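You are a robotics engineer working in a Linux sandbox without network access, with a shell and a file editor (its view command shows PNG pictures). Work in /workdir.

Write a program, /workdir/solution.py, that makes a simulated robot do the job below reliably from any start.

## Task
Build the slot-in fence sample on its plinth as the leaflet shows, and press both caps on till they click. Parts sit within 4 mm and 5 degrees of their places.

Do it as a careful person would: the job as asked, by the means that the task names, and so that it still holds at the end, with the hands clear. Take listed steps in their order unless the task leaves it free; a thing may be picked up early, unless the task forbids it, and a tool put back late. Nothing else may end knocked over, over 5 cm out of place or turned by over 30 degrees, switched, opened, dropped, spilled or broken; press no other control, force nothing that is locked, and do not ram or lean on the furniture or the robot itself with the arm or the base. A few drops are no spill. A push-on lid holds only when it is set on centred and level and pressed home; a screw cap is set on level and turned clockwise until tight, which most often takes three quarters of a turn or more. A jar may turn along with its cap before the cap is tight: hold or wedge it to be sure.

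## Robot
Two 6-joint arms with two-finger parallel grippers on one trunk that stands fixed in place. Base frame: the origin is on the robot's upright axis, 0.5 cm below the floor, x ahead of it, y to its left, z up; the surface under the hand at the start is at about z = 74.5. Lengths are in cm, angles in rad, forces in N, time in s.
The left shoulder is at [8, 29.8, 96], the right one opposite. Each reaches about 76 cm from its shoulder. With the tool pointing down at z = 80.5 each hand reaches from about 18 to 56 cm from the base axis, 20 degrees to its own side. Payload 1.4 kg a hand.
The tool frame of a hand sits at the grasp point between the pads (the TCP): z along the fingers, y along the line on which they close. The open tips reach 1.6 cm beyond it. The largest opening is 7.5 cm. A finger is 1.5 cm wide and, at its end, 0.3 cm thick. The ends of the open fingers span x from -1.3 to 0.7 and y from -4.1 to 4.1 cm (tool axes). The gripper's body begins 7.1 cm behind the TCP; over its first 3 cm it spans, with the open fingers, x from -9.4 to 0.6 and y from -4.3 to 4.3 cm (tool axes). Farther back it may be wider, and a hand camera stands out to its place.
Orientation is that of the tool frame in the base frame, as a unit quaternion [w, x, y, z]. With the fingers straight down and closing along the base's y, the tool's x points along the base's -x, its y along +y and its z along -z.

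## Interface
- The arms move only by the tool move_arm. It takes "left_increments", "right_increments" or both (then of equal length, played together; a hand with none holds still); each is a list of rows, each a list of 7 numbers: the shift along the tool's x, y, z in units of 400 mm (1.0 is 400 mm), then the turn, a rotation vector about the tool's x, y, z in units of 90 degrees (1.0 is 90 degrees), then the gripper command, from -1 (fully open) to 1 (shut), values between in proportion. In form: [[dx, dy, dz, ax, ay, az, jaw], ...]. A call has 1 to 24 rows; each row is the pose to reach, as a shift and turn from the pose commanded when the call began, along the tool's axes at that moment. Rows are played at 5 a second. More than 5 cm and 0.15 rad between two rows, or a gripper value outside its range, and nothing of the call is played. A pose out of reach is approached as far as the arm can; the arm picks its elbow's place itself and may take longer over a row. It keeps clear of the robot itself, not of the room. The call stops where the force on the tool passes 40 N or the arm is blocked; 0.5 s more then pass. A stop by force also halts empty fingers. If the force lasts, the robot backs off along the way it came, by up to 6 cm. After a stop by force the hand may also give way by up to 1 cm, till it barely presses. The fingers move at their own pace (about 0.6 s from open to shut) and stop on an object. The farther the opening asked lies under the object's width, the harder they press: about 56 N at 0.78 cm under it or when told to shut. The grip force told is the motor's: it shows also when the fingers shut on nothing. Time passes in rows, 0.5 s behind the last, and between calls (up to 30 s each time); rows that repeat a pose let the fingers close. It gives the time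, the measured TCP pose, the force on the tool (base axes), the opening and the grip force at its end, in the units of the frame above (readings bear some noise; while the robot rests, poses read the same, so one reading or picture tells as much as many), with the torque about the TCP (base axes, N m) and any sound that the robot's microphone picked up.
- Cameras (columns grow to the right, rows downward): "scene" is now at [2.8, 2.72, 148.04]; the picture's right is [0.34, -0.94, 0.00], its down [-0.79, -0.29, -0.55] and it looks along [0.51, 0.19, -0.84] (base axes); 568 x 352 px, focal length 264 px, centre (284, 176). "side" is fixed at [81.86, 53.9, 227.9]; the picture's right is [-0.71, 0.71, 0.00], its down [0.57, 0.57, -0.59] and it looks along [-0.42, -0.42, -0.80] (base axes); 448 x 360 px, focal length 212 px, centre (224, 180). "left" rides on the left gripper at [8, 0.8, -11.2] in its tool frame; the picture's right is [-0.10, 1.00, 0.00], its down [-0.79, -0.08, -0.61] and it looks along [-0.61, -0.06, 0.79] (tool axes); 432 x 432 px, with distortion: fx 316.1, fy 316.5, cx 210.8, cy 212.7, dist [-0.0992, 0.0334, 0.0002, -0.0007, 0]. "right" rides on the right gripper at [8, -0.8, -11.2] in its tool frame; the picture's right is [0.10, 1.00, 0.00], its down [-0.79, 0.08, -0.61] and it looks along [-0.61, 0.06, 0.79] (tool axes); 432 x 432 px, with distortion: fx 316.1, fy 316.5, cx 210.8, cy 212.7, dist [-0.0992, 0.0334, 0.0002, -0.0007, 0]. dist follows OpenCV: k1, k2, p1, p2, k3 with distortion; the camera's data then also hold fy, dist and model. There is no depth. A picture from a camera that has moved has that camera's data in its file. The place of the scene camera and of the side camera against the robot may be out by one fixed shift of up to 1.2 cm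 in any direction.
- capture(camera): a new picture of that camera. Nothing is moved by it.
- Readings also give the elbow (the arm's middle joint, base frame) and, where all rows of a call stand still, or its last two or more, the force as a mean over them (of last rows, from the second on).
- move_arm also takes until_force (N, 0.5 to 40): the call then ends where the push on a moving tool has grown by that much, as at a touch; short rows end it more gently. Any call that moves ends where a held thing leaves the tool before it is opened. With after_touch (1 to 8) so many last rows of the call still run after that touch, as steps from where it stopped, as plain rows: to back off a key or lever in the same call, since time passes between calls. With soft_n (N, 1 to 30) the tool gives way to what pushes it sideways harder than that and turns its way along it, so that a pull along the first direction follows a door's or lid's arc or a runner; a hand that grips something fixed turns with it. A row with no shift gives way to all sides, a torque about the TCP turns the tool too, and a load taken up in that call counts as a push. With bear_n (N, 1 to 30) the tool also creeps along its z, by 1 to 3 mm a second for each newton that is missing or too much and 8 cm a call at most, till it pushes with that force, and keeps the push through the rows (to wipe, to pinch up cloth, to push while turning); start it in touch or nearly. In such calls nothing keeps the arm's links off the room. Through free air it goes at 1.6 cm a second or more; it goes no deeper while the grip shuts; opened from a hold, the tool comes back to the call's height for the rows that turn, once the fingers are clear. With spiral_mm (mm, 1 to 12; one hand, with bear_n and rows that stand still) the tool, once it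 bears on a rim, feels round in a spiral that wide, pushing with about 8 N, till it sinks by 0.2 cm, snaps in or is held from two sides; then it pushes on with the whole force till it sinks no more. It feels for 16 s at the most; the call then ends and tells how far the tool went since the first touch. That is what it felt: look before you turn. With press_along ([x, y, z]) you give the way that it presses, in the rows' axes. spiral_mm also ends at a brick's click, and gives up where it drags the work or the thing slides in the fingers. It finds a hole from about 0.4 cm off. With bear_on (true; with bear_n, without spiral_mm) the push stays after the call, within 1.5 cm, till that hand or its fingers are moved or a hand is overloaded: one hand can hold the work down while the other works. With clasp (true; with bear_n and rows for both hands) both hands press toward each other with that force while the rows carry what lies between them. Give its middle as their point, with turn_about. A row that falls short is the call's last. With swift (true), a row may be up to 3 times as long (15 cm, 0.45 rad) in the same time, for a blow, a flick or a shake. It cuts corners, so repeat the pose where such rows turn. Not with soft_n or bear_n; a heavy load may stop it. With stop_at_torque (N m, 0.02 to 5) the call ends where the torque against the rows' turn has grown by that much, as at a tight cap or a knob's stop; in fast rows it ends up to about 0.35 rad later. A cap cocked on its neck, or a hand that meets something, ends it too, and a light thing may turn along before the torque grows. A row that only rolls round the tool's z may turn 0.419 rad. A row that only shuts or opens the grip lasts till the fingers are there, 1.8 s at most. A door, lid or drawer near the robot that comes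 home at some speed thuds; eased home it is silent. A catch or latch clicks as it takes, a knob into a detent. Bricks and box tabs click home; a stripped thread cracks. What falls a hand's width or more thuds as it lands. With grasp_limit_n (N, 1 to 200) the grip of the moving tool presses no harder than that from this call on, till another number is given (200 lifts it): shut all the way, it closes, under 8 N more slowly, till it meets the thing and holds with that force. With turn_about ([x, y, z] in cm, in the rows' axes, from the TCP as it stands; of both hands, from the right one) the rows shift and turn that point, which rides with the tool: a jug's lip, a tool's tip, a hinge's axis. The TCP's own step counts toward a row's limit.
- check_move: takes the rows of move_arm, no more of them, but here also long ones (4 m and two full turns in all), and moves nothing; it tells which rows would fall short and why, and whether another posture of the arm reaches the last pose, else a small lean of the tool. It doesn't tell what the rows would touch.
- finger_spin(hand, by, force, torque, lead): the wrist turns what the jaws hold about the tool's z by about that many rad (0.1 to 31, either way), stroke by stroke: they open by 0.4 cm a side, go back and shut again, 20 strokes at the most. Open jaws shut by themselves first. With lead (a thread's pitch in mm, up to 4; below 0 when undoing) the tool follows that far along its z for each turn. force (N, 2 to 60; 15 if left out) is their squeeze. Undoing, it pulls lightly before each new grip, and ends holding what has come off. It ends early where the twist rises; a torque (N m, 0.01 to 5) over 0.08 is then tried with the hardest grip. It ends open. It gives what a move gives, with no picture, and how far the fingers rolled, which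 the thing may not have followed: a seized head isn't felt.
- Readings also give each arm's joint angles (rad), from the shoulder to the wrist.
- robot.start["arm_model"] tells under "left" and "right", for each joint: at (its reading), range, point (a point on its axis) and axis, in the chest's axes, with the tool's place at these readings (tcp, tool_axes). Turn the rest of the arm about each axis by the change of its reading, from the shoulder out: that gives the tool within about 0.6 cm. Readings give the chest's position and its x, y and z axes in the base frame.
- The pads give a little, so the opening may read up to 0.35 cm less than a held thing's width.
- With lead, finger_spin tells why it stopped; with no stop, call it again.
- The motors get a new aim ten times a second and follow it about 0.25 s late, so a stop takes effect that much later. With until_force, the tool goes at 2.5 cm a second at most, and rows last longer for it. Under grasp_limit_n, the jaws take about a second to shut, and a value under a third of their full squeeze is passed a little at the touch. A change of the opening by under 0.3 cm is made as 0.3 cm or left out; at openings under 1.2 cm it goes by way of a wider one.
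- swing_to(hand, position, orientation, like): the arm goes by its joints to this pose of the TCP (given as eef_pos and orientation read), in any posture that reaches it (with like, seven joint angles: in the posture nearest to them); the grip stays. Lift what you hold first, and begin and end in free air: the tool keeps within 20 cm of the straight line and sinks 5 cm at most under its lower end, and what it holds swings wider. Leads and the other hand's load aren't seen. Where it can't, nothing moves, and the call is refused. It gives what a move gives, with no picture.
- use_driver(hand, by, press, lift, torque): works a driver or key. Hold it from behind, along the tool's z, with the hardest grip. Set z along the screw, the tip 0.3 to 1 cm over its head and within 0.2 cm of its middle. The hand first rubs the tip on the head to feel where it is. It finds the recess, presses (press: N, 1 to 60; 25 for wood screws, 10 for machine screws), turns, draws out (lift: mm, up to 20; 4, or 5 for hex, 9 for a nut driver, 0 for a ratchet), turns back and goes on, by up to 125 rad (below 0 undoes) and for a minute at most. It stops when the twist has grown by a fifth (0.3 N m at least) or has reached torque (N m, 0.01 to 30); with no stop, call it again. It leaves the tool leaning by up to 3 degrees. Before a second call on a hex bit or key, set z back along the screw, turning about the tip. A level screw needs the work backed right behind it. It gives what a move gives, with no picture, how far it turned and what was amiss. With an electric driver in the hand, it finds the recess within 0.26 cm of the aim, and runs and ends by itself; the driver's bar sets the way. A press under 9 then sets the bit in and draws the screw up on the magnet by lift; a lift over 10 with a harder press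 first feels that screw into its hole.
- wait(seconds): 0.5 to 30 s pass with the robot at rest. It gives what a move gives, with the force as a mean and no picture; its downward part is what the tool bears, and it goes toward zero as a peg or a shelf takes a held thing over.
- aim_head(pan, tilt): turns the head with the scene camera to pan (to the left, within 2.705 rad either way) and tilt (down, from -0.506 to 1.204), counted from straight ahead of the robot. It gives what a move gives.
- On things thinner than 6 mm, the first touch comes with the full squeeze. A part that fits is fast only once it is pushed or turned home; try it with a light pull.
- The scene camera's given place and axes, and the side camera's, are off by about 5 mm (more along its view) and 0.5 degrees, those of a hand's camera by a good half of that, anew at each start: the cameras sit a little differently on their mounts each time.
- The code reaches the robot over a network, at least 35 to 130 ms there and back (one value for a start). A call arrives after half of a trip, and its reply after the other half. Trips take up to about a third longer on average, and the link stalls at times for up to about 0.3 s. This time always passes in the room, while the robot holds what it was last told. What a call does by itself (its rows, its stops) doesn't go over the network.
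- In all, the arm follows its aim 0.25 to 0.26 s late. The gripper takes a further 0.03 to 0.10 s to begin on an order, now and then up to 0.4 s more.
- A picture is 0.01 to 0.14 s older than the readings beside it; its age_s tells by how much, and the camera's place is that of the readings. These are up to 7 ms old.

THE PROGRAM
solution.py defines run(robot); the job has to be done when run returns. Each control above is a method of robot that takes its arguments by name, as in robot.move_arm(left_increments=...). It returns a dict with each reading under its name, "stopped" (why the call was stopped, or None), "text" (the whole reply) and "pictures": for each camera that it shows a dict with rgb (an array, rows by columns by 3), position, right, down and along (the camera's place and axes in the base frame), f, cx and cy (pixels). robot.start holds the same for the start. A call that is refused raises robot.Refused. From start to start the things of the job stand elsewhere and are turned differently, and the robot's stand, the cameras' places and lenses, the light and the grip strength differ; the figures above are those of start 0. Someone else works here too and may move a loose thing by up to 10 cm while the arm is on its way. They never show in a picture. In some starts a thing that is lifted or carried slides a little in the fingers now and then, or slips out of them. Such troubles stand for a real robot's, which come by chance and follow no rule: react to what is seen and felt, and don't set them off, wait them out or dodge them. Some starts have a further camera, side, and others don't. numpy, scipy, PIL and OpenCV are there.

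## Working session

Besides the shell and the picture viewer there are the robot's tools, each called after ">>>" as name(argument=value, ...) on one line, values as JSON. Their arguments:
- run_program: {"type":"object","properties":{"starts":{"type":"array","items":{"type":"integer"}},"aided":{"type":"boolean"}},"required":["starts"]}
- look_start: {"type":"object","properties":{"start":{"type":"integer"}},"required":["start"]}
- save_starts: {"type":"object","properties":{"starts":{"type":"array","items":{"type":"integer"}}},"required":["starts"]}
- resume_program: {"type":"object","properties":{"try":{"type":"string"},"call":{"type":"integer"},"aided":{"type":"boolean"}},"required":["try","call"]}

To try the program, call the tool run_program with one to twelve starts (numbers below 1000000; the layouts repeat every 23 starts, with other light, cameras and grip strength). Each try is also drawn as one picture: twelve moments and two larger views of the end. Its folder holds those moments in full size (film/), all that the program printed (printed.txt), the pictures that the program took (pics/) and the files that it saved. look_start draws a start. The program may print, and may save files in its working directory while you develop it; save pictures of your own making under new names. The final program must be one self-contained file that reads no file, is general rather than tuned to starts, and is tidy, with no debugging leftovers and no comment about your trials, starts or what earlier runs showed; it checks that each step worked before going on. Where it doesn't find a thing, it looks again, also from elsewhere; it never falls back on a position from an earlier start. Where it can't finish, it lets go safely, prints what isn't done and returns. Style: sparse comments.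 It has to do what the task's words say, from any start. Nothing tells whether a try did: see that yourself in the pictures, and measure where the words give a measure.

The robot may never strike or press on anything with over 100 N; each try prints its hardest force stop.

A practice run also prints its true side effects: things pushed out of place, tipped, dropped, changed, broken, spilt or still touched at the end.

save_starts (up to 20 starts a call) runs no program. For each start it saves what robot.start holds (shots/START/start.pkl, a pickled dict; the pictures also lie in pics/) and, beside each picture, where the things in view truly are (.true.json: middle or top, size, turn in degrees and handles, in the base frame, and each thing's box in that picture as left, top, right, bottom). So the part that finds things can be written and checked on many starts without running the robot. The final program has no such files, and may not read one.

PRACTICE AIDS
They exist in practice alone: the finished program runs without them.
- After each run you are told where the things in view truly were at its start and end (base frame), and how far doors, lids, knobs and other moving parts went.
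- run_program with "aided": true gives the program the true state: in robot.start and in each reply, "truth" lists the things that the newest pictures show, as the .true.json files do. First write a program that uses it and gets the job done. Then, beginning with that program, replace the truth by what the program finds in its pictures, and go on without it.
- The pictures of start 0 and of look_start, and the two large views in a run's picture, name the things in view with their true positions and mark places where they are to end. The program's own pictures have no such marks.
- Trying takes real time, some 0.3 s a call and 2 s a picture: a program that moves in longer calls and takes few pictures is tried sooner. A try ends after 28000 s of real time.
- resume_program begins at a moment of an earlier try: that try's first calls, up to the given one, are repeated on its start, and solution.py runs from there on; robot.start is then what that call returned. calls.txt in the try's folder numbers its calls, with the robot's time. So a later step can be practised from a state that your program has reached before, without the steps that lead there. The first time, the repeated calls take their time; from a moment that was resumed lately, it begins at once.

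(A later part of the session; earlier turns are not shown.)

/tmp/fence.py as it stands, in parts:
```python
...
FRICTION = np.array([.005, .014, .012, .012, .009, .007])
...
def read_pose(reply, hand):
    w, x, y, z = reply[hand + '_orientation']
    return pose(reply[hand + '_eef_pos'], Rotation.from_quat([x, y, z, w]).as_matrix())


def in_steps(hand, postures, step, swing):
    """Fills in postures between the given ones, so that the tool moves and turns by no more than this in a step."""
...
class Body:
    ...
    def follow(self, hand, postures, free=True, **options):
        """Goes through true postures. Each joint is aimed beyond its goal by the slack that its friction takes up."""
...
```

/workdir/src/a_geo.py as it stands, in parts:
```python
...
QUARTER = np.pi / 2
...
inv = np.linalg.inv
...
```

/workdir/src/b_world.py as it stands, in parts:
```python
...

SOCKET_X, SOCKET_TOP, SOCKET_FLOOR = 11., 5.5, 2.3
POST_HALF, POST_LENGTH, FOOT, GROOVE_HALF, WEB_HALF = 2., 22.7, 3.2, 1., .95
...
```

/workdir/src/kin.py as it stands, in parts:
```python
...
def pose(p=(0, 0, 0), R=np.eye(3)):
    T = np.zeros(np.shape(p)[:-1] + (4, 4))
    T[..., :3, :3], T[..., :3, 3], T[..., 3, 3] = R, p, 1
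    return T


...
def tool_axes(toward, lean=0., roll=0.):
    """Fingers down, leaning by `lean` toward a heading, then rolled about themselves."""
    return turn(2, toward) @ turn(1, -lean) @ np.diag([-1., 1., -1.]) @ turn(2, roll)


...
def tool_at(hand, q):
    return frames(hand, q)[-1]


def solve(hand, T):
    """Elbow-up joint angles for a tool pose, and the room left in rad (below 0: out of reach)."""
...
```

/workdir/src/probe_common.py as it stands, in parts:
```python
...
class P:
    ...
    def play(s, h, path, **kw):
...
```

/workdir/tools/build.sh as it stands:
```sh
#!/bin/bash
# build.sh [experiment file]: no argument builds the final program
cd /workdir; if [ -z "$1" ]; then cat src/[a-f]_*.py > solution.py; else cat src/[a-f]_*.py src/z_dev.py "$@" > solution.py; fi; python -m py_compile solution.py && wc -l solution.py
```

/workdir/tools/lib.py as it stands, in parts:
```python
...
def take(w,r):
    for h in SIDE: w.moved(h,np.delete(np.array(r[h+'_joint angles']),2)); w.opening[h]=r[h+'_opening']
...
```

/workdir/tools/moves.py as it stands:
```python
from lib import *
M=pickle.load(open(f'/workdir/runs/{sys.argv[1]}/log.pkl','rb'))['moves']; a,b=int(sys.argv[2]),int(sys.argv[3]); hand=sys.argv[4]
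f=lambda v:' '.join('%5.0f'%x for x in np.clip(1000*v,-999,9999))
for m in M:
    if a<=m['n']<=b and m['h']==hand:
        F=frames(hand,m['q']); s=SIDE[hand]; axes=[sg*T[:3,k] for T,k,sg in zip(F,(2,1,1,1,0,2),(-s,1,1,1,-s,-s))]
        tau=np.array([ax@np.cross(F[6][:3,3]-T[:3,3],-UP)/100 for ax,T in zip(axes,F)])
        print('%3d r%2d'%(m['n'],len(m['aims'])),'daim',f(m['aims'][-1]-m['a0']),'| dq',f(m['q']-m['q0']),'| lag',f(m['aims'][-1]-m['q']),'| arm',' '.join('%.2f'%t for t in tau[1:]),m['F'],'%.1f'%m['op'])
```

View /workdir/runs/008_start0/film.png

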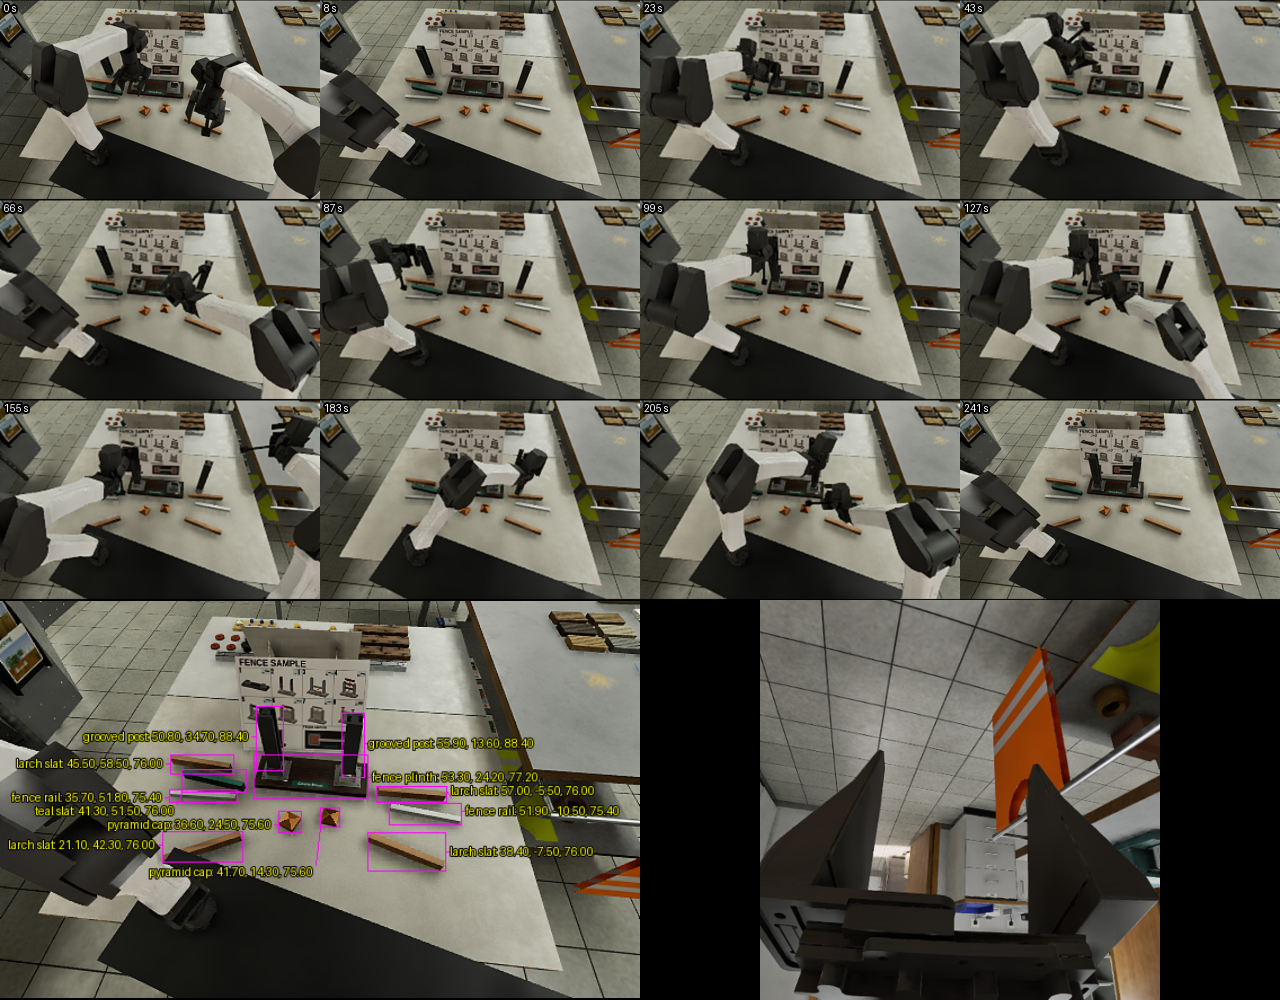

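```bash
cd /workdir && cut -c1-260 runs/008_start0/printed.txt | head -90; cd tools; export OMP_NUM_THREADS=1; python moves.py 008_start0 38 100 left | cut -c1-220
```

```text
  look 1 @ 4 s plinth n124 s4.7 0.98 z1
  look 2 @ 6 l plinth n342 s28.3 0.99 z2
  look 3 @ 8 l plinth n388 s12.3 1.00 z2
  look 4 @ 10 l plinth n365 s6.7 0.77 z1
  look 5 @ 12 l plinth n324 s3.4 0.93 z3
  look 6 @ 15 l plinth n376 s4.7 0.80 z3
  look 7 @ 18 l plinth n404 s3.7 0.96 z3
  look 8 @ 20 l plinth n346 s1.6 1.00 z4
  look 9 @ 24 r plinth n345 s30.0 1.00 z5
  look 10 @ 26 r plinth n361 s10.2 0.95 z5
  look 11 @ 28 r plinth n316 s7.6 0.80 z7
  look 12 @ 30 r plinth n396 s3.5 0.97 z5
  look 13 @ 32 r plinth n334 s1.9 1.00 z3
  look 14 @ 34 r plinth n295 s2.7 0.86 z1
  look 15 @ 36 r plinth n347 s2.0 0.90 z4
size 0.9823027963170025 table 74.69294059534832
CHECKPOINT cal 38
post left [[-0.   -1.    0.    0.  ]
 [-0.34  0.    0.94  0.  ]
 [-0.94  0.   -0.34  8.65]
 [ 0.    0.    0.    1.  ]]
  look 16 @ 41 l post n50 s7.0 0.96 z20
  look 17 @ 43 l post n52 s5.5 0.90 z5
opening 3.9 56.1
  look 18 @ 49 l post n59 s7.7 0.92 z2
[([51.9, 55.2, 88.0], -74.0, 5, [76.6, 99.3]), ([61.6, -1.1, 85.7], -93.0, 0, [74.5, 96.9])] [-0.4, -0.1, -3.9]
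  look 19 @ 58 r plinth n209 s3.7 0.96 z5 | post n119 s3.4 0.89 z3
off mm [ 0.01 -3.63 -4.93] deg [-0.29  0.06  0.11] [([50.4, 34.6, 92.1], -77.0, 1, [80.9, 103.3]), ([61.6, -1.1, 85.7], -93.0, 0, [74.5, 96.9])] [50.23 34.36 92.67]
  look 20 @ 61 r plinth n192 s3.5 0.88 z4 | post n137 s1.4 0.87 z1
off mm [ 0.41 -3.72 -4.95] deg [-0.3   0.05 -0.06] [([50.4, 34.5, 92.1], -77.0, 1, [80.9, 103.3]), ([61.6, -1.1, 85.7], -93.0, 0, [74.5, 96.9])] [50.22 34.36 92.67]
  look 21 @ 67 r plinth n177 s0.5 0.95 z0 | post n138 s1.6 0.98 z0
4.0 off mm [-1.16 -7.77 -8.87] deg [-2.22  0.48 -0.23] [([50.0, 34.6, 91.2], -77.0, 3, [79.9, 102.5]), ([61.6, -1.1, 85.7], -93.0, 0, [74.5, 96.9])] [-0.8, 0.5, -6.0]
  look 22 @ 71 r plinth n192 s0.3 0.93 z0 | post n132 s1.3 0.98 z1
3.7 off mm [-0.46 -0.04  0.57] deg [ 0.    0.14 -0.06] [([50.7, 34.7, 91.8], -77.0, 1, [80.6, 103.0]), ([61.6, -1.1, 85.7], -93.0, 0, [74.5, 96.9])] [0.1, 0.3, -3.5]
  look 23 @ 77 r plinth n193 s0.3 0.91 z0 | post n129 s1.3 0.99 z2
3.5 off mm [-0.52  0.33  0.56] deg [ 0.09 -0.03  0.13] [([50.8, 34.7, 91.6], -77.0, 0, [80.4, 102.8]), ([61.6, -1.1, 85.7], -93.0, 0, [74.5, 96.9])] [2.5, 0.3, -2.5]
CHECKPOINT hover-1 77
  look 24 @ 79 r plinth n193 s0.3 0.91 z0 | post n125 s1.0 0.96 z2
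3.0 off mm [-0.07 -0.01  0.23] deg [-0.13  0.01 -0.08] [([50.8, 34.7, 91.2], -77.0, 0, [80.0, 102.4]), ([61.6, -1.1, 85.7], -93.0, 0, [74.5, 96.9])] [-0.1, 0.6, -1.1]
  look 25 @ 81 r plinth n194 s0.3 1.00 z0 | post n102 s0.8 0.99 z1
2.5 off mm [ 0.04  0.28 -0.09] deg [-0.09 -0.03 -0.07] [([50.8, 34.7, 90.6], -77.0, 0, [79.5, 101.8]), ([61.6, -1.1, 85.7], -93.0, 0, [74.5, 96.9])] [-0.6, -0.1, -1.7]
  look 26 @ 83 r plinth n194 s0.2 0.95 z0 | post n84 s0.8 0.99 z1
1.5 off mm [ 0.05  0.55 -0.7 ] deg [-0.1  -0.02 -0.03] [([50.8, 34.7, 89.6], -77.0, 0, [78.4, 100.8]), ([61.6, -1.1, 85.7], -93.0, 0, [74.5, 96.9])] [-0.2, -0.5, -1.3]
  look 27 @ 85 r plinth n194 s0.2 0.93 z0 | post n65 s0.8 0.96 z0
0.5 off mm [-0.02  0.    0.05] deg [-0.1  -0.04 -0.03] [([50.8, 34.7, 88.7], -77.0, 0, [77.5, 99.9]), ([61.6, -1.1, 85.7], -93.0, 0, [74.5, 96.9])] [-0.1, 0.0, -0.9]
  look 28 @ 87 r plinth n194 s0.2 0.88 z0 | post n62 s0.8 0.96 z0
0 off mm [0.16 0.79 1.97] deg [ 0.05 -0.06 -0.04] [([50.8, 34.7, 88.4], -77.0, 0, [77.2, 99.6]), ([61.6, -1.1, 85.7], -93.0, 0, [74.5, 96.9])] [-2.3, -0.3, 1.7]
  look 29 @ 89 r plinth n194 s0.2 0.91 z0 | post n62 s0.7 0.96 z0
-0.3 off mm [0.04 1.22 4.83] deg [ 0.37 -0.08 -0.01] [([50.8, 34.7, 88.4], -77.0, 0, [77.2, 99.6]), ([61.6, -1.1, 85.7], -93.0, 0, [74.5, 96.9])] [-2.9, -0.1, 1.5]
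  look 30 @ 91 r plinth n194 s0.2 0.91 z0 | post n59 s0.7 0.92 z0
-0.6 off mm [0.01 1.92 7.23] deg [ 0.74 -0.05 -0.07] [([50.8, 34.7, 88.4], -77.0, 0, [77.2, 99.6]), ([61.6, -1.1, 85.7], -93.0, 0, [74.5, 96.9])] [-3.6, -0.5, 2.3]
  look 31 @ 94 r plinth n194 s0.2 0.93 z0 | post n135 s3.9 0.95 z3
  look 32 @ 95 l post n38 s3.0 0.97 z1
off mm [0.04 1.02 1.86] deg [-0.67 -0.1  -0.22] [([50.8, 34.7, 88.4], -77.0, 0, [77.2, 99.6]), ([61.6, -1.1, 85.7], -93.0, 0, [74.5, 96.9])] [([53.3, 24.2, 77.2], -76.0, 0, [74.5, 79.9])]
post left [[-0.   -1.    0.    0.  ]
 [-0.34  0.    0.94  0.  ]
 [-0.94  0.   -0.34  8.7 ]
 [ 0.    0.    0.    1.  ]]
  look 33 @ 102 l post n48 s7.3 1.00 z2
  look 34 @ 104 l post n47 s5.7 1.00 z1
opening 3.93 55.4
  look 35 @ 116 l post n57 s8.1 0.98 z8
[([50.8, 34.7, 88.4], -77.0, 0, [77.2, 99.6]), ([60.5, -0.6, 87.8], -93.0, 4, [76.5, 99.2])] [-0.8, 0.3, -4.0]
  look 36 @ 125 r plinth n96 s4.5 0.95 z6 | post n140 s2.3 0.90 z4
off mm [-0.28 -2.63 -3.56] deg [-0.99  0.47 -0.82] [([50.8, 34.7, 88.4], -77.0, 0, [77.2, 99.6]), ([55.8, 13.5, 92.1], -78.0, 1, [80.9, 103.3])] [55.15 13.28 92.56]
  look 37 @ 127 r plinth n143 s2.2 1.00 z5 | post n86 s1.0 0.99 z1
off mm [-0.14 -2.36 -3.59] deg [-0.82  0.54 -0.82] [([50.8, 34.7, 88.4], -77.0, 0, [77.2, 99.6]), ([55.8, 13.5, 92.1], -78.0, 1, [80.9, 103.3])] [55.13 13.27 92.57]
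  look 38 @ 133 r plinth n142 s0.3 0.98 z0 | post n116 s1.5 1.00 z1
4.0 off mm [0.1  0.44 0.36] deg [0.09 0.06 0.2 ] [([50.8, 34.7, 88.4], -77.0, 0, [77.2, 99.6]), ([56.0, 13.6, 92.0], -77.0, 0, [80.8, 103.2])] [2.0, -1.4, -2.7]
  look 39 @ 138 r plinth n142 s0.2 1.00 z0 | post n117 s1.5 0.95 z1
3.7 off mm [-0.38  0.07  0.18] deg [0.17 0.03 0.27] [([50.8, 34.7, 88.4], -77.0, 0, [77.2, 99.6]), ([56.0, 13.6, 91.8], -77.0, 0, [80.6, 102.9])] [0.1, -0.3, -2.1]
  look 40 @ 144 r plinth n143 s0.2 1.00 z0 | post n117 s1.6 1.00 z4
3.5 off mm [1.32 0.88 1.45] deg [ 0.2  -0.24 -0.12] [([50.8, 34.7, 88.4], -77.0, 0, [77.2, 99.6]), ([56.1, 13.4, 91.6], -78.0, 0, [80.4, 102.8])] [0.5, -1.8, -3.6]
CHECKPOINT hover1 144
  look 41 @ 146 r plinth n142 s0.2 1.00 z0 | post n117 s1.3 0.90 z1
3.0 off mm [-0.03  1.46  1.17] deg [ 0.32 -0.11  0.33] [([50.8, 34.7, 88.4], -77.0, 0, [77.2, 99.6]), ([56.1, 13.6, 91.2], -77.0, 0, [80.0, 102.4])] [-0.5, 0.3, -2.8]
  look 42 @ 148 r plinth n143 s0.1 0.98 z0 | post n98 s1.0 0.98 z3
2.5 off mm [-0.05  2.01  3.53] deg [0.51 0.08 0.16] [([50.8, 34.7, 88.4], -77.0, 0, [77.2, 99.6]), ([56.1, 13.6, 91.0], -78.0, 0, [79.8, 102.2])] [-0.4, -0.2, 1.0]
  look 43 @ 150 r plinth n143 s0.1 0.98 z0 | post n92 s1.0 0.89 z2
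1.5 off mm [-0.23  3.45 12.23] deg [ 1.18 -0.31  0.57] [([50.8, 34.7, 88.4], -77.0, 0, [77.2, 99.6]), ([56.0, 13.6, 90.9], -77.0, 0, [79.7, 102.1])] [-0.5, 1.0, 2.5]
  look 44 @ 153 r plinth n141 s0.1 1.00 z0 | post n101 s3.8 0.96 z1
  look 45 @ 154 l post n66 s3.0 1.00 z6
off mm [-0.08 -1.64  1.97] deg [-0.48  0.18  0.48] [([50.8, 34.7, 88.4], -77.0, 0, [77.2, 99.6]), ([55.9, 13.6, 88.4], -76.0, 0, [77.2, 99.6])] [([53.3, 24.2, 77.2], -76.0, 0, [74.5, 79.9])]
CHECKPOINT posts 158
 39 r 3 daim     0     0     0     0     0     0 | dq     0     0     0     0     0     0 | lag    -2    -9     4     7     9    -3 | arm 0.26 0.31 0.07 0.00 -0.00 [1.1, 1.9, 1.7] 7.5
 40 r13 daim   704   164   639  -999  -406  -145 | dq   698   146   632  -999  -388  -141 | lag     4     9    11   -12    -8    -6 | arm 0.41 0.43 0.20 0.02 -0.00 [0.4, 0.6, 0.6] 7.5
 42 r 5 daim    70   202  -139  -108    87    43 | dq    68   199  -119   -97    65    29 | lag     6    12    -9   -23    14     8 | arm 0.46 0.42 0.21 0.02 -0.00 [-1.9, 0.2, 0.8] 7.5
 44 r 2 daim    10    50   -40   -12    15   -16 | dq    11    51   -38   -19    14    -1 | lag     5    11   -11   -16    14    -7 | arm 0.47 0.42 0.21 0.02 -0.00 [-3.9, -1.5, 0.5] 7.5
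 45 r 6 daim    34   163  -148   -20    33    29 | dq    35   159  -141   -27    37    10 | lag     4    15   -17    -9    11    12 | arm 0.51 0.42 0.21 0.01 0.00 [-2.2, -1.1, 0.1] 7.5
 46 r 2 daim     3    25   -27    24     2     4 | dq     3    26   -28     4     3     5 | lag     4    14   -16    11     9    10 | arm 0.52 0.42 0.21 0.01 -0.00 [-3.3, -0.6, 1.0] 7.5
 47 r 3 daim     0     0     0     0     0     0 | dq     0     0     0     0     0     4 | lag     4    14   -16    11     9     6 | arm 0.52 0.42 0.21 0.01 -0.00 [-2.0, -1.4, 0.8] 3.9
 48 r 5 daim    -0  -112  -102   190    -0    -0 | dq     2   -66   -91   235     7     0 | lag     2   -33   -27   -34     2     6 | arm 0.51 0.43 0.20 0.02 -0.00 [-0.4, -0.1, -3.9] 3.9
 50 r12 daim   543  -389   319    64   463   173 | dq   539  -397   295    72   447   173 | lag     6   -25    -3   -41    18     7 | arm 0.42 0.45 0.21 -0.01 -0.00 [2.4, 0.7, -2.2] 3.9
 51 r 2 daim     1    50    39   -81     6   -18 | dq     0    18    43   -72     3    -6 | lag     7     8    -6   -50    21    -5 | arm 0.42 0.44 0.21 -0.01 -0.00 [-0.6, 0.3, -0.7] 3.9
 52 r 3 daim     1   -36   -25    -6     4    16 | dq     7    -2    -3     0    18     7 | lag     1   -27   -28   -56     7     3 | arm 0.42 0.44 0.21 -0.01 -0.00 [0.3, 1.0, -4.2] 3.9
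 53 r 2 daim   -12    -3    -4    -6   -28   -14 | dq    -8    -5    -7    -1   -19    -7 | lag    -3   -25   -26   -61    -3    -4 | arm 0.43 0.45 0.21 -0.01 -0.00 [1.2, -0.1, -3.6] 3.9
 54 r 2 daim    -0     0    23    -6    22    11 | dq     0     0     2    -6    10     2 | lag    -3   -25    -4   -61    10     5 | arm 0.43 0.45 0.21 -0.01 -0.00 [1.8, -0.1, -1.4] 3.9
 55 r 2 daim    -0     0   -23    -6   -18    -0 | dq     0     2    -2   -13    -3     2 | lag    -3   -27   -25   -54    -5     3 | arm 0.43 0.45 0.21 -0.01 -0.00 [0.2, 0.1, -2.9] 3.9
 62 r 2 daim    -3    47    -6     2    -2   -10 | dq    -2    22     2    -2     0     0 | lag    -4    -1   -33   -50    -7    -6 | arm 0.43 0.44 0.21 -0.01 -0.00 [-1.6, -1.1, -3.8] 3.9
 63 r 2 daim    -1   -34    -5    -6    -1    -1 | dq    -2    -3    -9     2    -4    -4 | lag    -3   -33   -29   -58    -5    -4 | arm 0.43 0.45 0.21 -0.01 -0.00 [1.0, 0.2, -3.2] 3.9
 64 r 2 daim    10    -6    26    -6    17    12 | dq     5   -12     0    -2     5     4 | lag     2   -26    -3   -62     7     4 | arm 0.43 0.45 0.21 -0.01 -0.00 [2.9, 0.2, -2.2] 3.9
 65 r 2 daim    -9    34     1    -6   -16   -10 | dq    -3    10     7   -11    -1    -2 | lag    -4    -2    -9   -57    -7    -4 | arm 0.43 0.45 0.21 -0.01 -0.00 [-0.7, -0.1, -0.9] 3.9
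 66 r 2 daim    -1   -31   -26    58    -2    -0 | dq    -2    -2    -5    39    -6    -2 | lag    -3   -31   -30   -38    -3    -2 | arm 0.43 0.44 0.21 -0.01 -0.00 [-0.8, 0.5, -6.0] 3.9
 68 r 2 daim    -0    32    30   -70    15    10 | dq    -2     0     5   -51     4     6 | lag    -1     1    -4   -57     8     2 | arm 0.43 0.45 0.21 -0.01 -0.00 [-1.2, 0.8, -2.2] 3.9
 69 r 2 daim     9     1     2    51   -12   -10 | dq     6     2     5    25    -4    -2 | lag     2    -1    -7   -30    -1    -6 | arm 0.43 0.44 0.21 -0.01 -0.00 [-0.5, 0.6, -1.1] 3.9
 70 r 2 daim    -0   -30   -24   -50    12    -1 | dq     0    -2    -3   -21     4    -4 | lag     2   -29   -29   -60     7    -3 | arm 0.43 0.45 0.21 -0.01 -0.00 [0.1, 0.3, -3.5] 3.9
 72 r 2 daim    -0    33    29   -10    -0    10 | dq     0     4     3   -16     0     4 | lag     2    -0    -3   -54     7     3 | arm 0.43 0.45 0.21 -0.01 -0.00 [-1.1, -0.5, -1.8] 3.9
 73 r 2 daim    -0     0     3    46    -0    -0 | dq     0     2     4    31     2     0 | lag     2    -2    -5   -39     5     3 | arm 0.43 0.44 0.21 -0.01 -0.00 [1.0, 0.3, -0.8] 3.9
 74 r 2 daim    -0   -29     0   -42    -8    -0 | dq     0    -2     0   -17    -4     0 | lag     2   -29    -5   -64     1     3 | arm 0.43 0.44 0.21 -0.01 -0.00 [1.6, -0.9, -2.6] 3.9
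 75 r 2 daim    -0     0     0    -6     9    -0 | dq     0     0     0    -5     5     0 | lag     2   -29    -5   -65     5     3 | arm 0.43 0.45 0.21 -0.01 -0.00 [1.6, 0.8, -2.5] 3.9
 76 r 2 daim    -0     0     0    -3    -7    -0 | dq     0     0     0    -4     0     2 | lag     2   -29    -5   -64    -2     1 | arm 0.43 0.45 0.21 -0.01 -0.00 [2.5, 0.3, -2.5] 3.9
 78 r 3 daim     1    38    15   -21    -1    -0 | dq     0     9    10   -17    -3    -2 | lag     3    -0    -0   -68     0     3 | arm 0.43 0.44 0.21 -0.01 -0.00 [-0.1, 0.6, -1.1] 3.9
 80 r 3 daim     0     8    13   -23     8    -0 | dq    -2    10    14   -25     0     2 | lag     5    -2    -1   -66     8     1 | arm 0.43 0.44 0.21 -0.01 -0.00 [-0.6, -0.1, -1.7] 3.9
 82 r 3 daim     0    19    26   -45     0     0 | dq     0    21    26   -47     2     0 | lag     5    -4    -2   -64     6     1 | arm 0.43 0.44 0.21 -0.01 -0.00 [-0.2, -0.5, -1.3] 3.9
 84 r 3 daim    -0    21    24   -45     1     0 | dq     2    17    25   -42     0     0 | lag     3    -0    -2   -67     7     1 | arm 0.43 0.43 0.21 -0.01 -0.00 [-0.1, 0.0, -0.9] 3.9
 86 r 3 daim    -0    11    12   -23     0     0 | dq    -2     9     8   -19     0     0 | lag     5     2     2   -71     7     1 | arm 0.43 0.43 0.21 -0.01 -0.00 [-2.3, -0.3, 1.7] 3.9
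 88 r 3 daim     0     7     7   -14     0     0 | dq     2     0     6   -12     1    -2 | lag     3     9     3   -73     6     3 | arm 0.43 0.43 0.21 -0.01 -0.00 [-2.9, -0.1, 1.5] 3.9
 90 r 3 daim    -0     7     7   -14     0     0 | dq     0     2     7   -16     0    -2 | lag     3    14     3   -71     6     5 | arm 0.43 0.43 0.21 -0.01 -0.00 [-3.6, -0.5, 2.3] 3.9
 92 r 3 daim     0     0     0     0     0     0 | dq     0     3     0   -45     0     0 | lag     3    11     3   -26     6     5 | arm 0.44 0.43 0.22 -0.01 -0.00 [-1.4, -0.2, 1.1] 7.5
 93 r 7 daim    64  -404   182   189    61    19 | dq    64  -384   174   155    56    12 | lag     3   -10    10     8    12    12 | arm 0.37 0.46 0.22 -0.01 -0.00 [2.1, 0.1, 0.6] 7.5
 98 r15 daim  -999   182  -867  1533  -263   -97 | dq  -999   166  -850  1532  -239   -77 | lag    -3     6    -7    10   -12    -8 | arm 0.27 0.32 0.08 0.00 -0.00 [-0.1, -1.4, -1.9] 7.5
 99 r 3 daim     0     0     0     0     0     0 | dq     0     0     0     0     0     0 | lag    -3     6    -7    10   -12    -8 | arm 0.27 0.32 0.08 0.00 -0.00 [-0.5, -0.6, -2.0] 7.5
```

```bash
cd /workdir && sed -i 's/SOCKET_X, SOCKET_TOP, SOCKET_FLOOR = 11., 5.5, 2.3/SOCKET_X, SOCKET_TOP, SOCKET_FLOOR = 11., 5.5, 2.7/' src/b_world.py && cat > src/x2.py <<'EOF'
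def experiment(job):
    w,body=job.world,job.body; h='right'; rng=np.random.default_rng(1)
    f=lambda v:' '.join('%5.1f'%x for x in 1000*v)
    t0=time.time()
    def sync(q):
        T=tool_at(h,q); x,y,z,ww=Rotation.from_matrix(T[:3,:3]).as_quat()
        r=job.robot.swing_to(hand=h,position=T[:3,3].tolist(),orientation=[ww,x,y,z],like=np.insert(q,2,0).tolist()); body.take(r); body.aim[h]=q
        print('sync',f(q-w.q[h]),r['clock'],r['text'][:100].replace('\n',' '))
    try: sync(w.q[h])
    except Exception as e: print(e)
    for P in (pose([42,-2,106],tool_axes(.3,QUARTER,QUARTER)),pose([36,-10,92],tool_axes(.3,.2,0))):
        q0,room=solve(h,P); print('room',room,q0)
        body.follow(h,in_steps(h,[w.q[h],q0],3,.1))
        print('fk',(inv(tool_at(h,w.q[h]))@read_pose(body.reply,h))[:3,3])
        sg=np.array([1,1,-1,1,1,1])
        for name,amp in (('d2',np.repeat(np.linspace(1.6,.6,11)*(-1)**np.arange(11),2)),('d1',np.linspace(2.,.7,22)*(-1)**np.arange(22)),('d1s',np.linspace(1.8,.8,10)*(-1)**np.arange(10))):
            L=[]
            for k in range(10):
                g=q0+rng.normal(0,.006,6)
                body.play(h,np.array([g+a*sg*FRICTION for a in amp]+[g,g])); L.append(g-w.q[h])
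            L=np.array(L); print(name,'mean',f(L.mean(0)),'| sd',f(L.std(0)),body.reply['clock'],time.time()-t0)
        for k in range(3):
            for s in (1,-1):
                out=[]
                for i in range(14):
                    a=body.aim[h]; body.play(h,np.linspace(a,a+s*sg*FRICTION*.25,3)[1:]); out.append(np.r_[body.aim[h]-q0,w.q[h]-q0])
                if k==1:
                    for o in out: print('ramp',f(o[:6]),'|',f(o[6:]),'|',f(o[:6]-o[6:]))
        print(body.reply['clock'],time.time()-t0)
        sync(q0)
        for k in range(2):
            body.play(h,np.array([q0+a*sg*FRICTION for a in np.linspace(2.,.7,22)*(-1)**np.arange(22)]+[q0,q0])); print('after sync',f(q0-w.q[h]),body.reply[h+'_wrist_force'])
    print(body.reply['text'])
EOF
tools/build.sh src/x2.py
```

```text
978 solution.py
```

>>> run_program(starts=[0], aided=true)

```text
start 0: the program ran to its end; ended at 469 s after 237 calls; force stops 0; side effects: none; picture: runs/009_start0/film.png
truly, at the start (base frame, cm): fence plinth middle [53.3, 24.2, 77.2], turned -76.0 degrees; grooved post middle [53.1, 55.9, 85.7], turned -74.0 degrees; grooved post middle [61.6, -1.1, 85.7], turned -93.0 degrees; fence rail middle [35.7, 51.8, 75.4], turned -75.0 degrees; larch slat middle [38.4, -7.5, 76.0], turned -94.0 degrees; larch slat middle [21.1, 42.3, 76.0], turned -49.0 degrees; larch slat middle [57.0, -5.5, 76.0], turned -76.0 degrees; teal slat middle [41.3, 51.5, 76.0], turned -85.0 degrees; larch slat middle [45.7, 58.6, 76.0], turned -79.0 degrees; fence rail middle [51.9, -10.5, 75.4], turned -83.0 degrees; pyramid cap middle [36.6, 24.5, 75.6], turned -101.0 degrees; pyramid cap middle [41.7, 14.3, 75.6], turned -83.0 degrees; fence sample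 leaflet middle [70.4, 33.5, 86.8], turned -73.0 degrees
truly, at the end (base frame, cm): fence plinth middle [53.3, 24.2, 77.2], turned -76.0 degrees; grooved post middle [53.1, 55.9, 85.7], turned -74.0 degrees; grooved post middle [61.6, -1.1, 85.7], turned -93.0 degrees; fence rail middle [35.7, 51.8, 75.4], turned -75.0 degrees; larch slat middle [38.4, -7.5, 76.0], turned -94.0 degrees; larch slat middle [21.1, 42.3, 76.0], turned -49.0 degrees; larch slat middle [57.0, -5.5, 76.0], turned -76.0 degrees; teal slat middle [41.3, 51.5, 76.0], turned -85.0 degrees; larch slat middle [45.7, 58.6, 76.0], turned -79.0 degrees; fence rail middle [51.9, -10.5, 75.4], turned -83.0 degrees; pyramid cap middle [36.6, 24.5, 75.6], turned -101.0 degrees; pyramid cap middle [41.7, 14.3, 75.6], turned -83.0 degrees; fence sample leaflet middle [70.4, 33.5, 86.8], turned -73.0 degrees
0  26.6  28.2  16.3 |  18.7  35.9 -31.6  29.5  29.2  16.0 |   0.3   0.6   3.6  -2.9  -1.1   0.3
ramp  17.7  33.0 -25.0  23.6  25.9  14.6 |  18.7  35.9 -31.6  29.5  29.2  16.0 |  -1.0  -2.9   6.6  -5.9  -3.3  -1.5
ramp  16.5  29.5 -22.0  20.6  23.7  12.8 |  16.7  34.9 -31.6  29.5  25.2  16.0 |  -0.2  -5.4   9.6  -8.9  -1.6  -3.2
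ramp  15.2  26.0 -19.0  17.6  21.4  11.1 |  16.7  34.9 -31.6  29.5  25.2  16.0 |  -1.5  -8.9  12.6 -11.9  -3.8  -5.0
ramp  14.0  22.5 -16.0  14.6  19.2   9.3 |  18.7  34.9 -26.6  22.5  27.2  11.0 |  -4.7 -12.4  10.6  -7.9  -8.1  -1.7
ramp  12.7  19.0 -13.0  11.6  16.9   7.6 |  14.7  34.9 -26.6  22.5  25.2  11.0 |  -2.0 -15.9  13.6 -10.9  -8.3  -3.5
ramp  11.5  15.5 -10.0   8.6  14.7   5.8 |  14.7  34.9 -26.6  22.5  25.2  11.0 |  -3.2 -19.4  16.6 -13.9 -10.6  -5.2
ramp  10.2  12.0  -7.0   5.6  12.4   4.1 |  12.7  27.9 -15.6  13.5  22.2   9.0 |  -2.5 -15.9   8.6  -7.9  -9.8  -5.0
ramp   9.0   8.5  -4.0   2.6  10.2   2.3 |  12.7  27.9 -15.6  13.5  22.2   9.0 |  -3.7 -19.4  11.6 -10.9 -12.1  -6.7
ramp   7.7   5.0  -1.0  -0.4   7.9   0.6 |  11.7  23.9 -14.6   9.5  15.2   3.0 |  -4.0 -18.9  13.6  -9.9  -7.3  -2.5
ramp   6.5   1.5   2.0  -3.4   5.7  -1.2 |  11.7  23.9 -14.6   9.5  15.2   3.0 |  -5.2 -22.4  16.6 -12.9  -9.6  -4.2
ramp   5.2  -2.0   5.0  -6.4   3.4  -2.9 |   7.7  20.9 -10.6   8.5   9.2   3.0 |  -2.5 -22.9  15.6 -14.9  -5.8  -6.0
457.5 291.1441054344177
sync  -4.7 -18.9  10.6  -9.5  -9.2  -4.0 458.3 clock: 458.3 left_eef_pos: [32.77, 27.34, 97.07] left_orientation: [0.006, 0.001, 1.0, -0.002] left_
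after sync  -0.7  -0.9   0.6   4.5   0.8   1.0 [0.9, 0.3, -0.1]
after sync  -0.7  -0.9  -1.4  -1.5   0.8  -1.0 [-0.3, -1.1, -0.5]
clock: 469.1
left_eef_pos: [32.77, 27.34, 97.07]
left_orientation: [0.006, 0.001, 1.0, -0.002]
left_wrist_force: [-0.8, 0.0, 0.5]
left_wrist_torque: [0.01, -0.04, -0.03]
left_opening: 7.5
left_grasp_force: 0.1
left_joint angles: [0.084, 0.145, 0.0, 1.705, 1.279, 1.567, 0.082]
left_elbow: [11.81, 29.49, 122.08]
right_eef_pos: [35.93, -10.0, 91.93]
right_orientation: [0.097, -0.149, 0.984, 0.015]
right_wrist_force: [-0.3, -1.1, -0.5]
right_wrist_torque: [0.05, 0.01, 0.0]
right_opening: 7.5
right_grasp_force: 0.0
right_joint angles: [0.581, 0.34, 0.0, 1.651, 0.962, 1.625, 0.276]
right_elbow: [15.01, -24.12, 120.9]
right joints allow a turn about the tool's z of: [1.745, -2.443]
chest position: [0.02, 0.01, 96.01]
chest axes: [[1.0, 0.0, 0.0], [0.0, 1.0, 0.0], [0.0, 0.0, 1.0]]
head pan, tilt: [0.353, 0.991]
```

```bash
cd /workdir; grep -v '^ramp' runs/009_start0/printed.txt | head -24 | cut -c1-200; grep '^ramp' runs/009_start0/printed.txt | head -28
```

```text
sync   0.0   0.0   0.0   0.0   0.0   0.0 0.8 clock: 0.8 left_eef_pos: [32.77, 27.35, 97.07] left_orientation: [0.006, 0.001, 1.0, -0.002] left_wr
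room 0.4882036732051036 [ 0.72 -0.    2.52 -0.95  1.99  1.57]
fk [-0.04  0.04  0.04]
d2 mean  -0.8  -1.2  -2.5  -2.3  -1.4   0.1 | sd   1.0   1.6   1.7   3.2   1.7   2.1 59.3 38.09310436248779
d1 mean   0.1  -1.7  -2.5  -0.4   0.9   1.7 | sd   0.8   0.7   1.3   2.1   2.9   1.3 112.9 70.5328004360199
d1s mean  -0.6   0.4  -1.8  -0.3   0.9   0.9 | sd   1.7   1.2   0.8   4.0   2.6   1.5 142.6 88.58373236656189
223.2 139.95256972312927
sync   1.7 -14.6   9.4  -2.0  -6.5  -5.2 224.1 clock: 224.1 left_eef_pos: [32.77, 27.35, 97.07] left_orientation: [0.006, 0.001, 1.0, -0.002] left_
after sync  -1.3  -0.6  -0.6  -2.0   2.5  -0.2 [0.0, -0.1, -0.3]
after sync  -1.3  -2.6  -0.6   1.0  -3.5   1.8 [0.4, -0.4, -0.1]
room 0.5745309611151084 [0.58 0.34 1.65 0.96 1.63 0.27]
fk [-0.04 -0.03 -0.03]
d2 mean  -1.3  -3.0  -1.4  -0.9  -1.7  -0.4 | sd   1.1   1.2   2.0   1.7   1.7   1.4 293.8 183.57112908363342
d1 mean  -0.5  -2.3  -1.9  -0.3  -0.4  -0.1 | sd   1.0   1.5   1.8   1.4   2.1   2.1 347.3 217.92605924606323
d1s mean  -0.3  -2.1  -2.6   2.4  -1.1  -0.5 | sd   0.9   2.8   2.2   1.8   2.0   1.8 376.9 237.53022933006287
457.5 291.1441054344177
sync  -4.7 -18.9  10.6  -9.5  -9.2  -4.0 458.3 clock: 458.3 left_eef_pos: [32.77, 27.34, 97.07] left_orientation: [0.006, 0.001, 1.0, -0.002] left_
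after sync  -0.7  -0.9   0.6   4.5   0.8   1.0 [0.9, 0.3, -0.1]
after sync  -0.7  -0.9  -1.4  -1.5   0.8  -1.0 [-0.3, -1.1, -0.5]
clock: 469.1
left_eef_pos: [32.77, 27.34, 97.07]
left_orientation: [0.006, 0.001, 1.0, -0.002]
left_wrist_force: [-0.8, 0.0, 0.5]
left_wrist_torque: [0.01, -0.04, -0.03]
ramp  -8.8   8.5  -6.4  -4.0   6.1   9.7 |  -3.7  14.6 -13.4   2.0  11.5  10.2 |  -5.1  -6.1   6.9  -6.0  -5.5  -0.5
ramp  -7.5  12.0  -9.4  -1.0   8.3  11.4 |  -3.7  14.6 -13.4   4.0  11.5  12.2 |  -3.9  -2.6   3.9  -5.0  -3.2  -0.8
ramp  -6.3  15.5 -12.4   2.0  10.6  13.2 |  -3.7  16.6 -13.4   2.0  11.5  12.2 |  -2.6  -1.1   0.9  -0.0  -1.0   1.0
ramp  -5.0  19.0 -15.4   5.0  12.8  14.9 |  -3.7  16.6 -13.4   2.0  13.5  12.2 |  -1.4   2.4  -2.1   3.0  -0.7   2.7
ramp  -3.8  22.5 -18.4   8.0  15.1  16.7 |  -1.7  16.6 -13.4  13.0  13.5  12.2 |  -2.1   5.9  -5.1  -5.0   1.5   4.5
ramp  -2.5  26.0 -21.4  11.0  17.3  18.4 |  -3.7  16.6 -13.4  13.0  11.5  12.2 |   1.1   9.4  -8.1  -2.0   5.8   6.2
ramp  -1.3  29.5 -24.4  14.0  19.6  20.2 |   0.3  23.6 -13.4  13.0  18.5  17.2 |  -1.6   5.9 -11.1   1.0   1.0   3.0
ramp  -0.0  33.0 -27.4  17.0  21.8  21.9 |   0.3  30.6 -13.4  11.0  18.5  17.2 |  -0.4   2.4 -14.1   6.0   3.3   4.7
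ramp   1.2  36.5 -30.4  20.0  24.1  23.7 |   1.3  30.6 -20.4  21.0  24.5  21.2 |  -0.1   5.9 -10.1  -1.0  -0.5   2.5
ramp   2.5  40.0 -33.4  23.0  26.3  25.4 |   1.3  33.6 -20.4  21.0  24.5  21.2 |   1.1   6.4 -13.1   2.0   1.8   4.2
ramp   3.7  43.5 -36.4  26.0  28.6  27.2 |   1.3  33.6 -20.4  21.0  24.5  21.2 |   2.4   9.9 -16.1   5.0   4.0   6.0
ramp   5.0  47.0 -39.4  29.0  30.8  28.9 |   0.3  35.6 -25.4  25.0  22.5  22.2 |   4.6  11.4 -14.1   4.0   8.3   6.7
ramp   6.2  50.5 -42.4  32.0  33.1  30.7 |   1.3  44.6 -25.4  23.0  22.5  22.2 |   4.9   5.9 -17.1   9.0  10.5   8.5
ramp   7.5  54.0 -45.4  35.0  35.3  32.4 |   3.3  44.6 -32.4  32.0  31.5  26.2 |   4.1   9.4 -13.1   3.0   3.8   6.2
ramp   6.2  50.5 -42.4  32.0  33.1  30.7 |   3.3  44.6 -32.4  32.0  31.5  26.2 |   2.9   5.9 -10.1  -0.0   1.5   4.5
ramp   5.0  47.0 -39.4  29.0  30.8  28.9 |   1.3  44.6 -32.4  28.0  29.5  26.2 |   3.6   2.4  -7.1   1.0   1.3   2.7
ramp   3.7  43.5 -36.4  26.0  28.6  27.2 |   3.3  44.6 -32.4  28.0  31.5  26.2 |   0.4  -1.1  -4.1  -2.0  -3.0   1.0
ramp   2.5  40.0 -33.4  23.0  26.3  25.4 |   0.3  44.6 -32.4  26.0  24.5  22.2 |   2.1  -4.6  -1.1  -3.0   1.8   3.2
ramp   1.2  36.5 -30.4  20.0  24.1  23.7 |   0.3  42.6 -32.4  26.0  25.5  22.2 |   0.9  -6.1   1.9  -6.0  -1.5   1.5
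ramp  -0.0  33.0 -27.4  17.0  21.8  21.9 |   0.3  42.6 -32.4  28.0  24.5  22.2 |  -0.4  -9.6   4.9 -11.0  -2.7  -0.3
ramp  -1.3  29.5 -24.4  14.0  19.6  20.2 |   0.3  40.6 -30.4  13.0  25.5  19.2 |  -1.6 -11.1   5.9   1.0  -6.0   1.0
ramp  -2.5  26.0 -21.4  11.0  17.3  18.4 |   1.3  37.6 -30.4  14.0  27.5  19.2 |  -3.9 -11.6   8.9  -3.0 -10.2  -0.8
ramp  -3.8  22.5 -18.4   8.0  15.1  16.7 |  -1.7  37.6 -25.4   9.0  17.5  19.2 |  -2.1 -15.1   6.9  -1.0  -2.5  -2.5
ramp  -5.0  19.0 -15.4   5.0  12.8  14.9 |  -1.7  30.6 -23.4   9.0  17.5  19.2 |  -3.4 -11.6   7.9  -4.0  -4.7  -4.3
ramp  -6.3  15.5 -12.4   2.0  10.6  13.2 |  -1.7  24.6 -21.4   9.0  17.5  19.2 |  -4.6  -9.1   8.9  -7.0  -7.0  -6.0
ramp  -7.5  12.0  -9.4  -1.0   8.3  11.4 |  -1.7  21.6 -18.4   6.0  17.5  17.2 |  -5.9  -9.6   8.9  -7.0  -9.2  -5.8
ramp  -8.8   8.5  -6.4  -4.0   6.1   9.7 |  -1.7  17.6 -16.4   6.0  17.5  17.2 |  -7.1  -9.1   9.9 -10.0 -11.5  -7.5
ramp -10.0   5.0  -3.4  -7.0   3.8   7.9 |  -5.7  14.6 -13.4   6.0   8.5  12.2 |  -4.4  -9.6   9.9 -13.0  -4.7  -4.3
```

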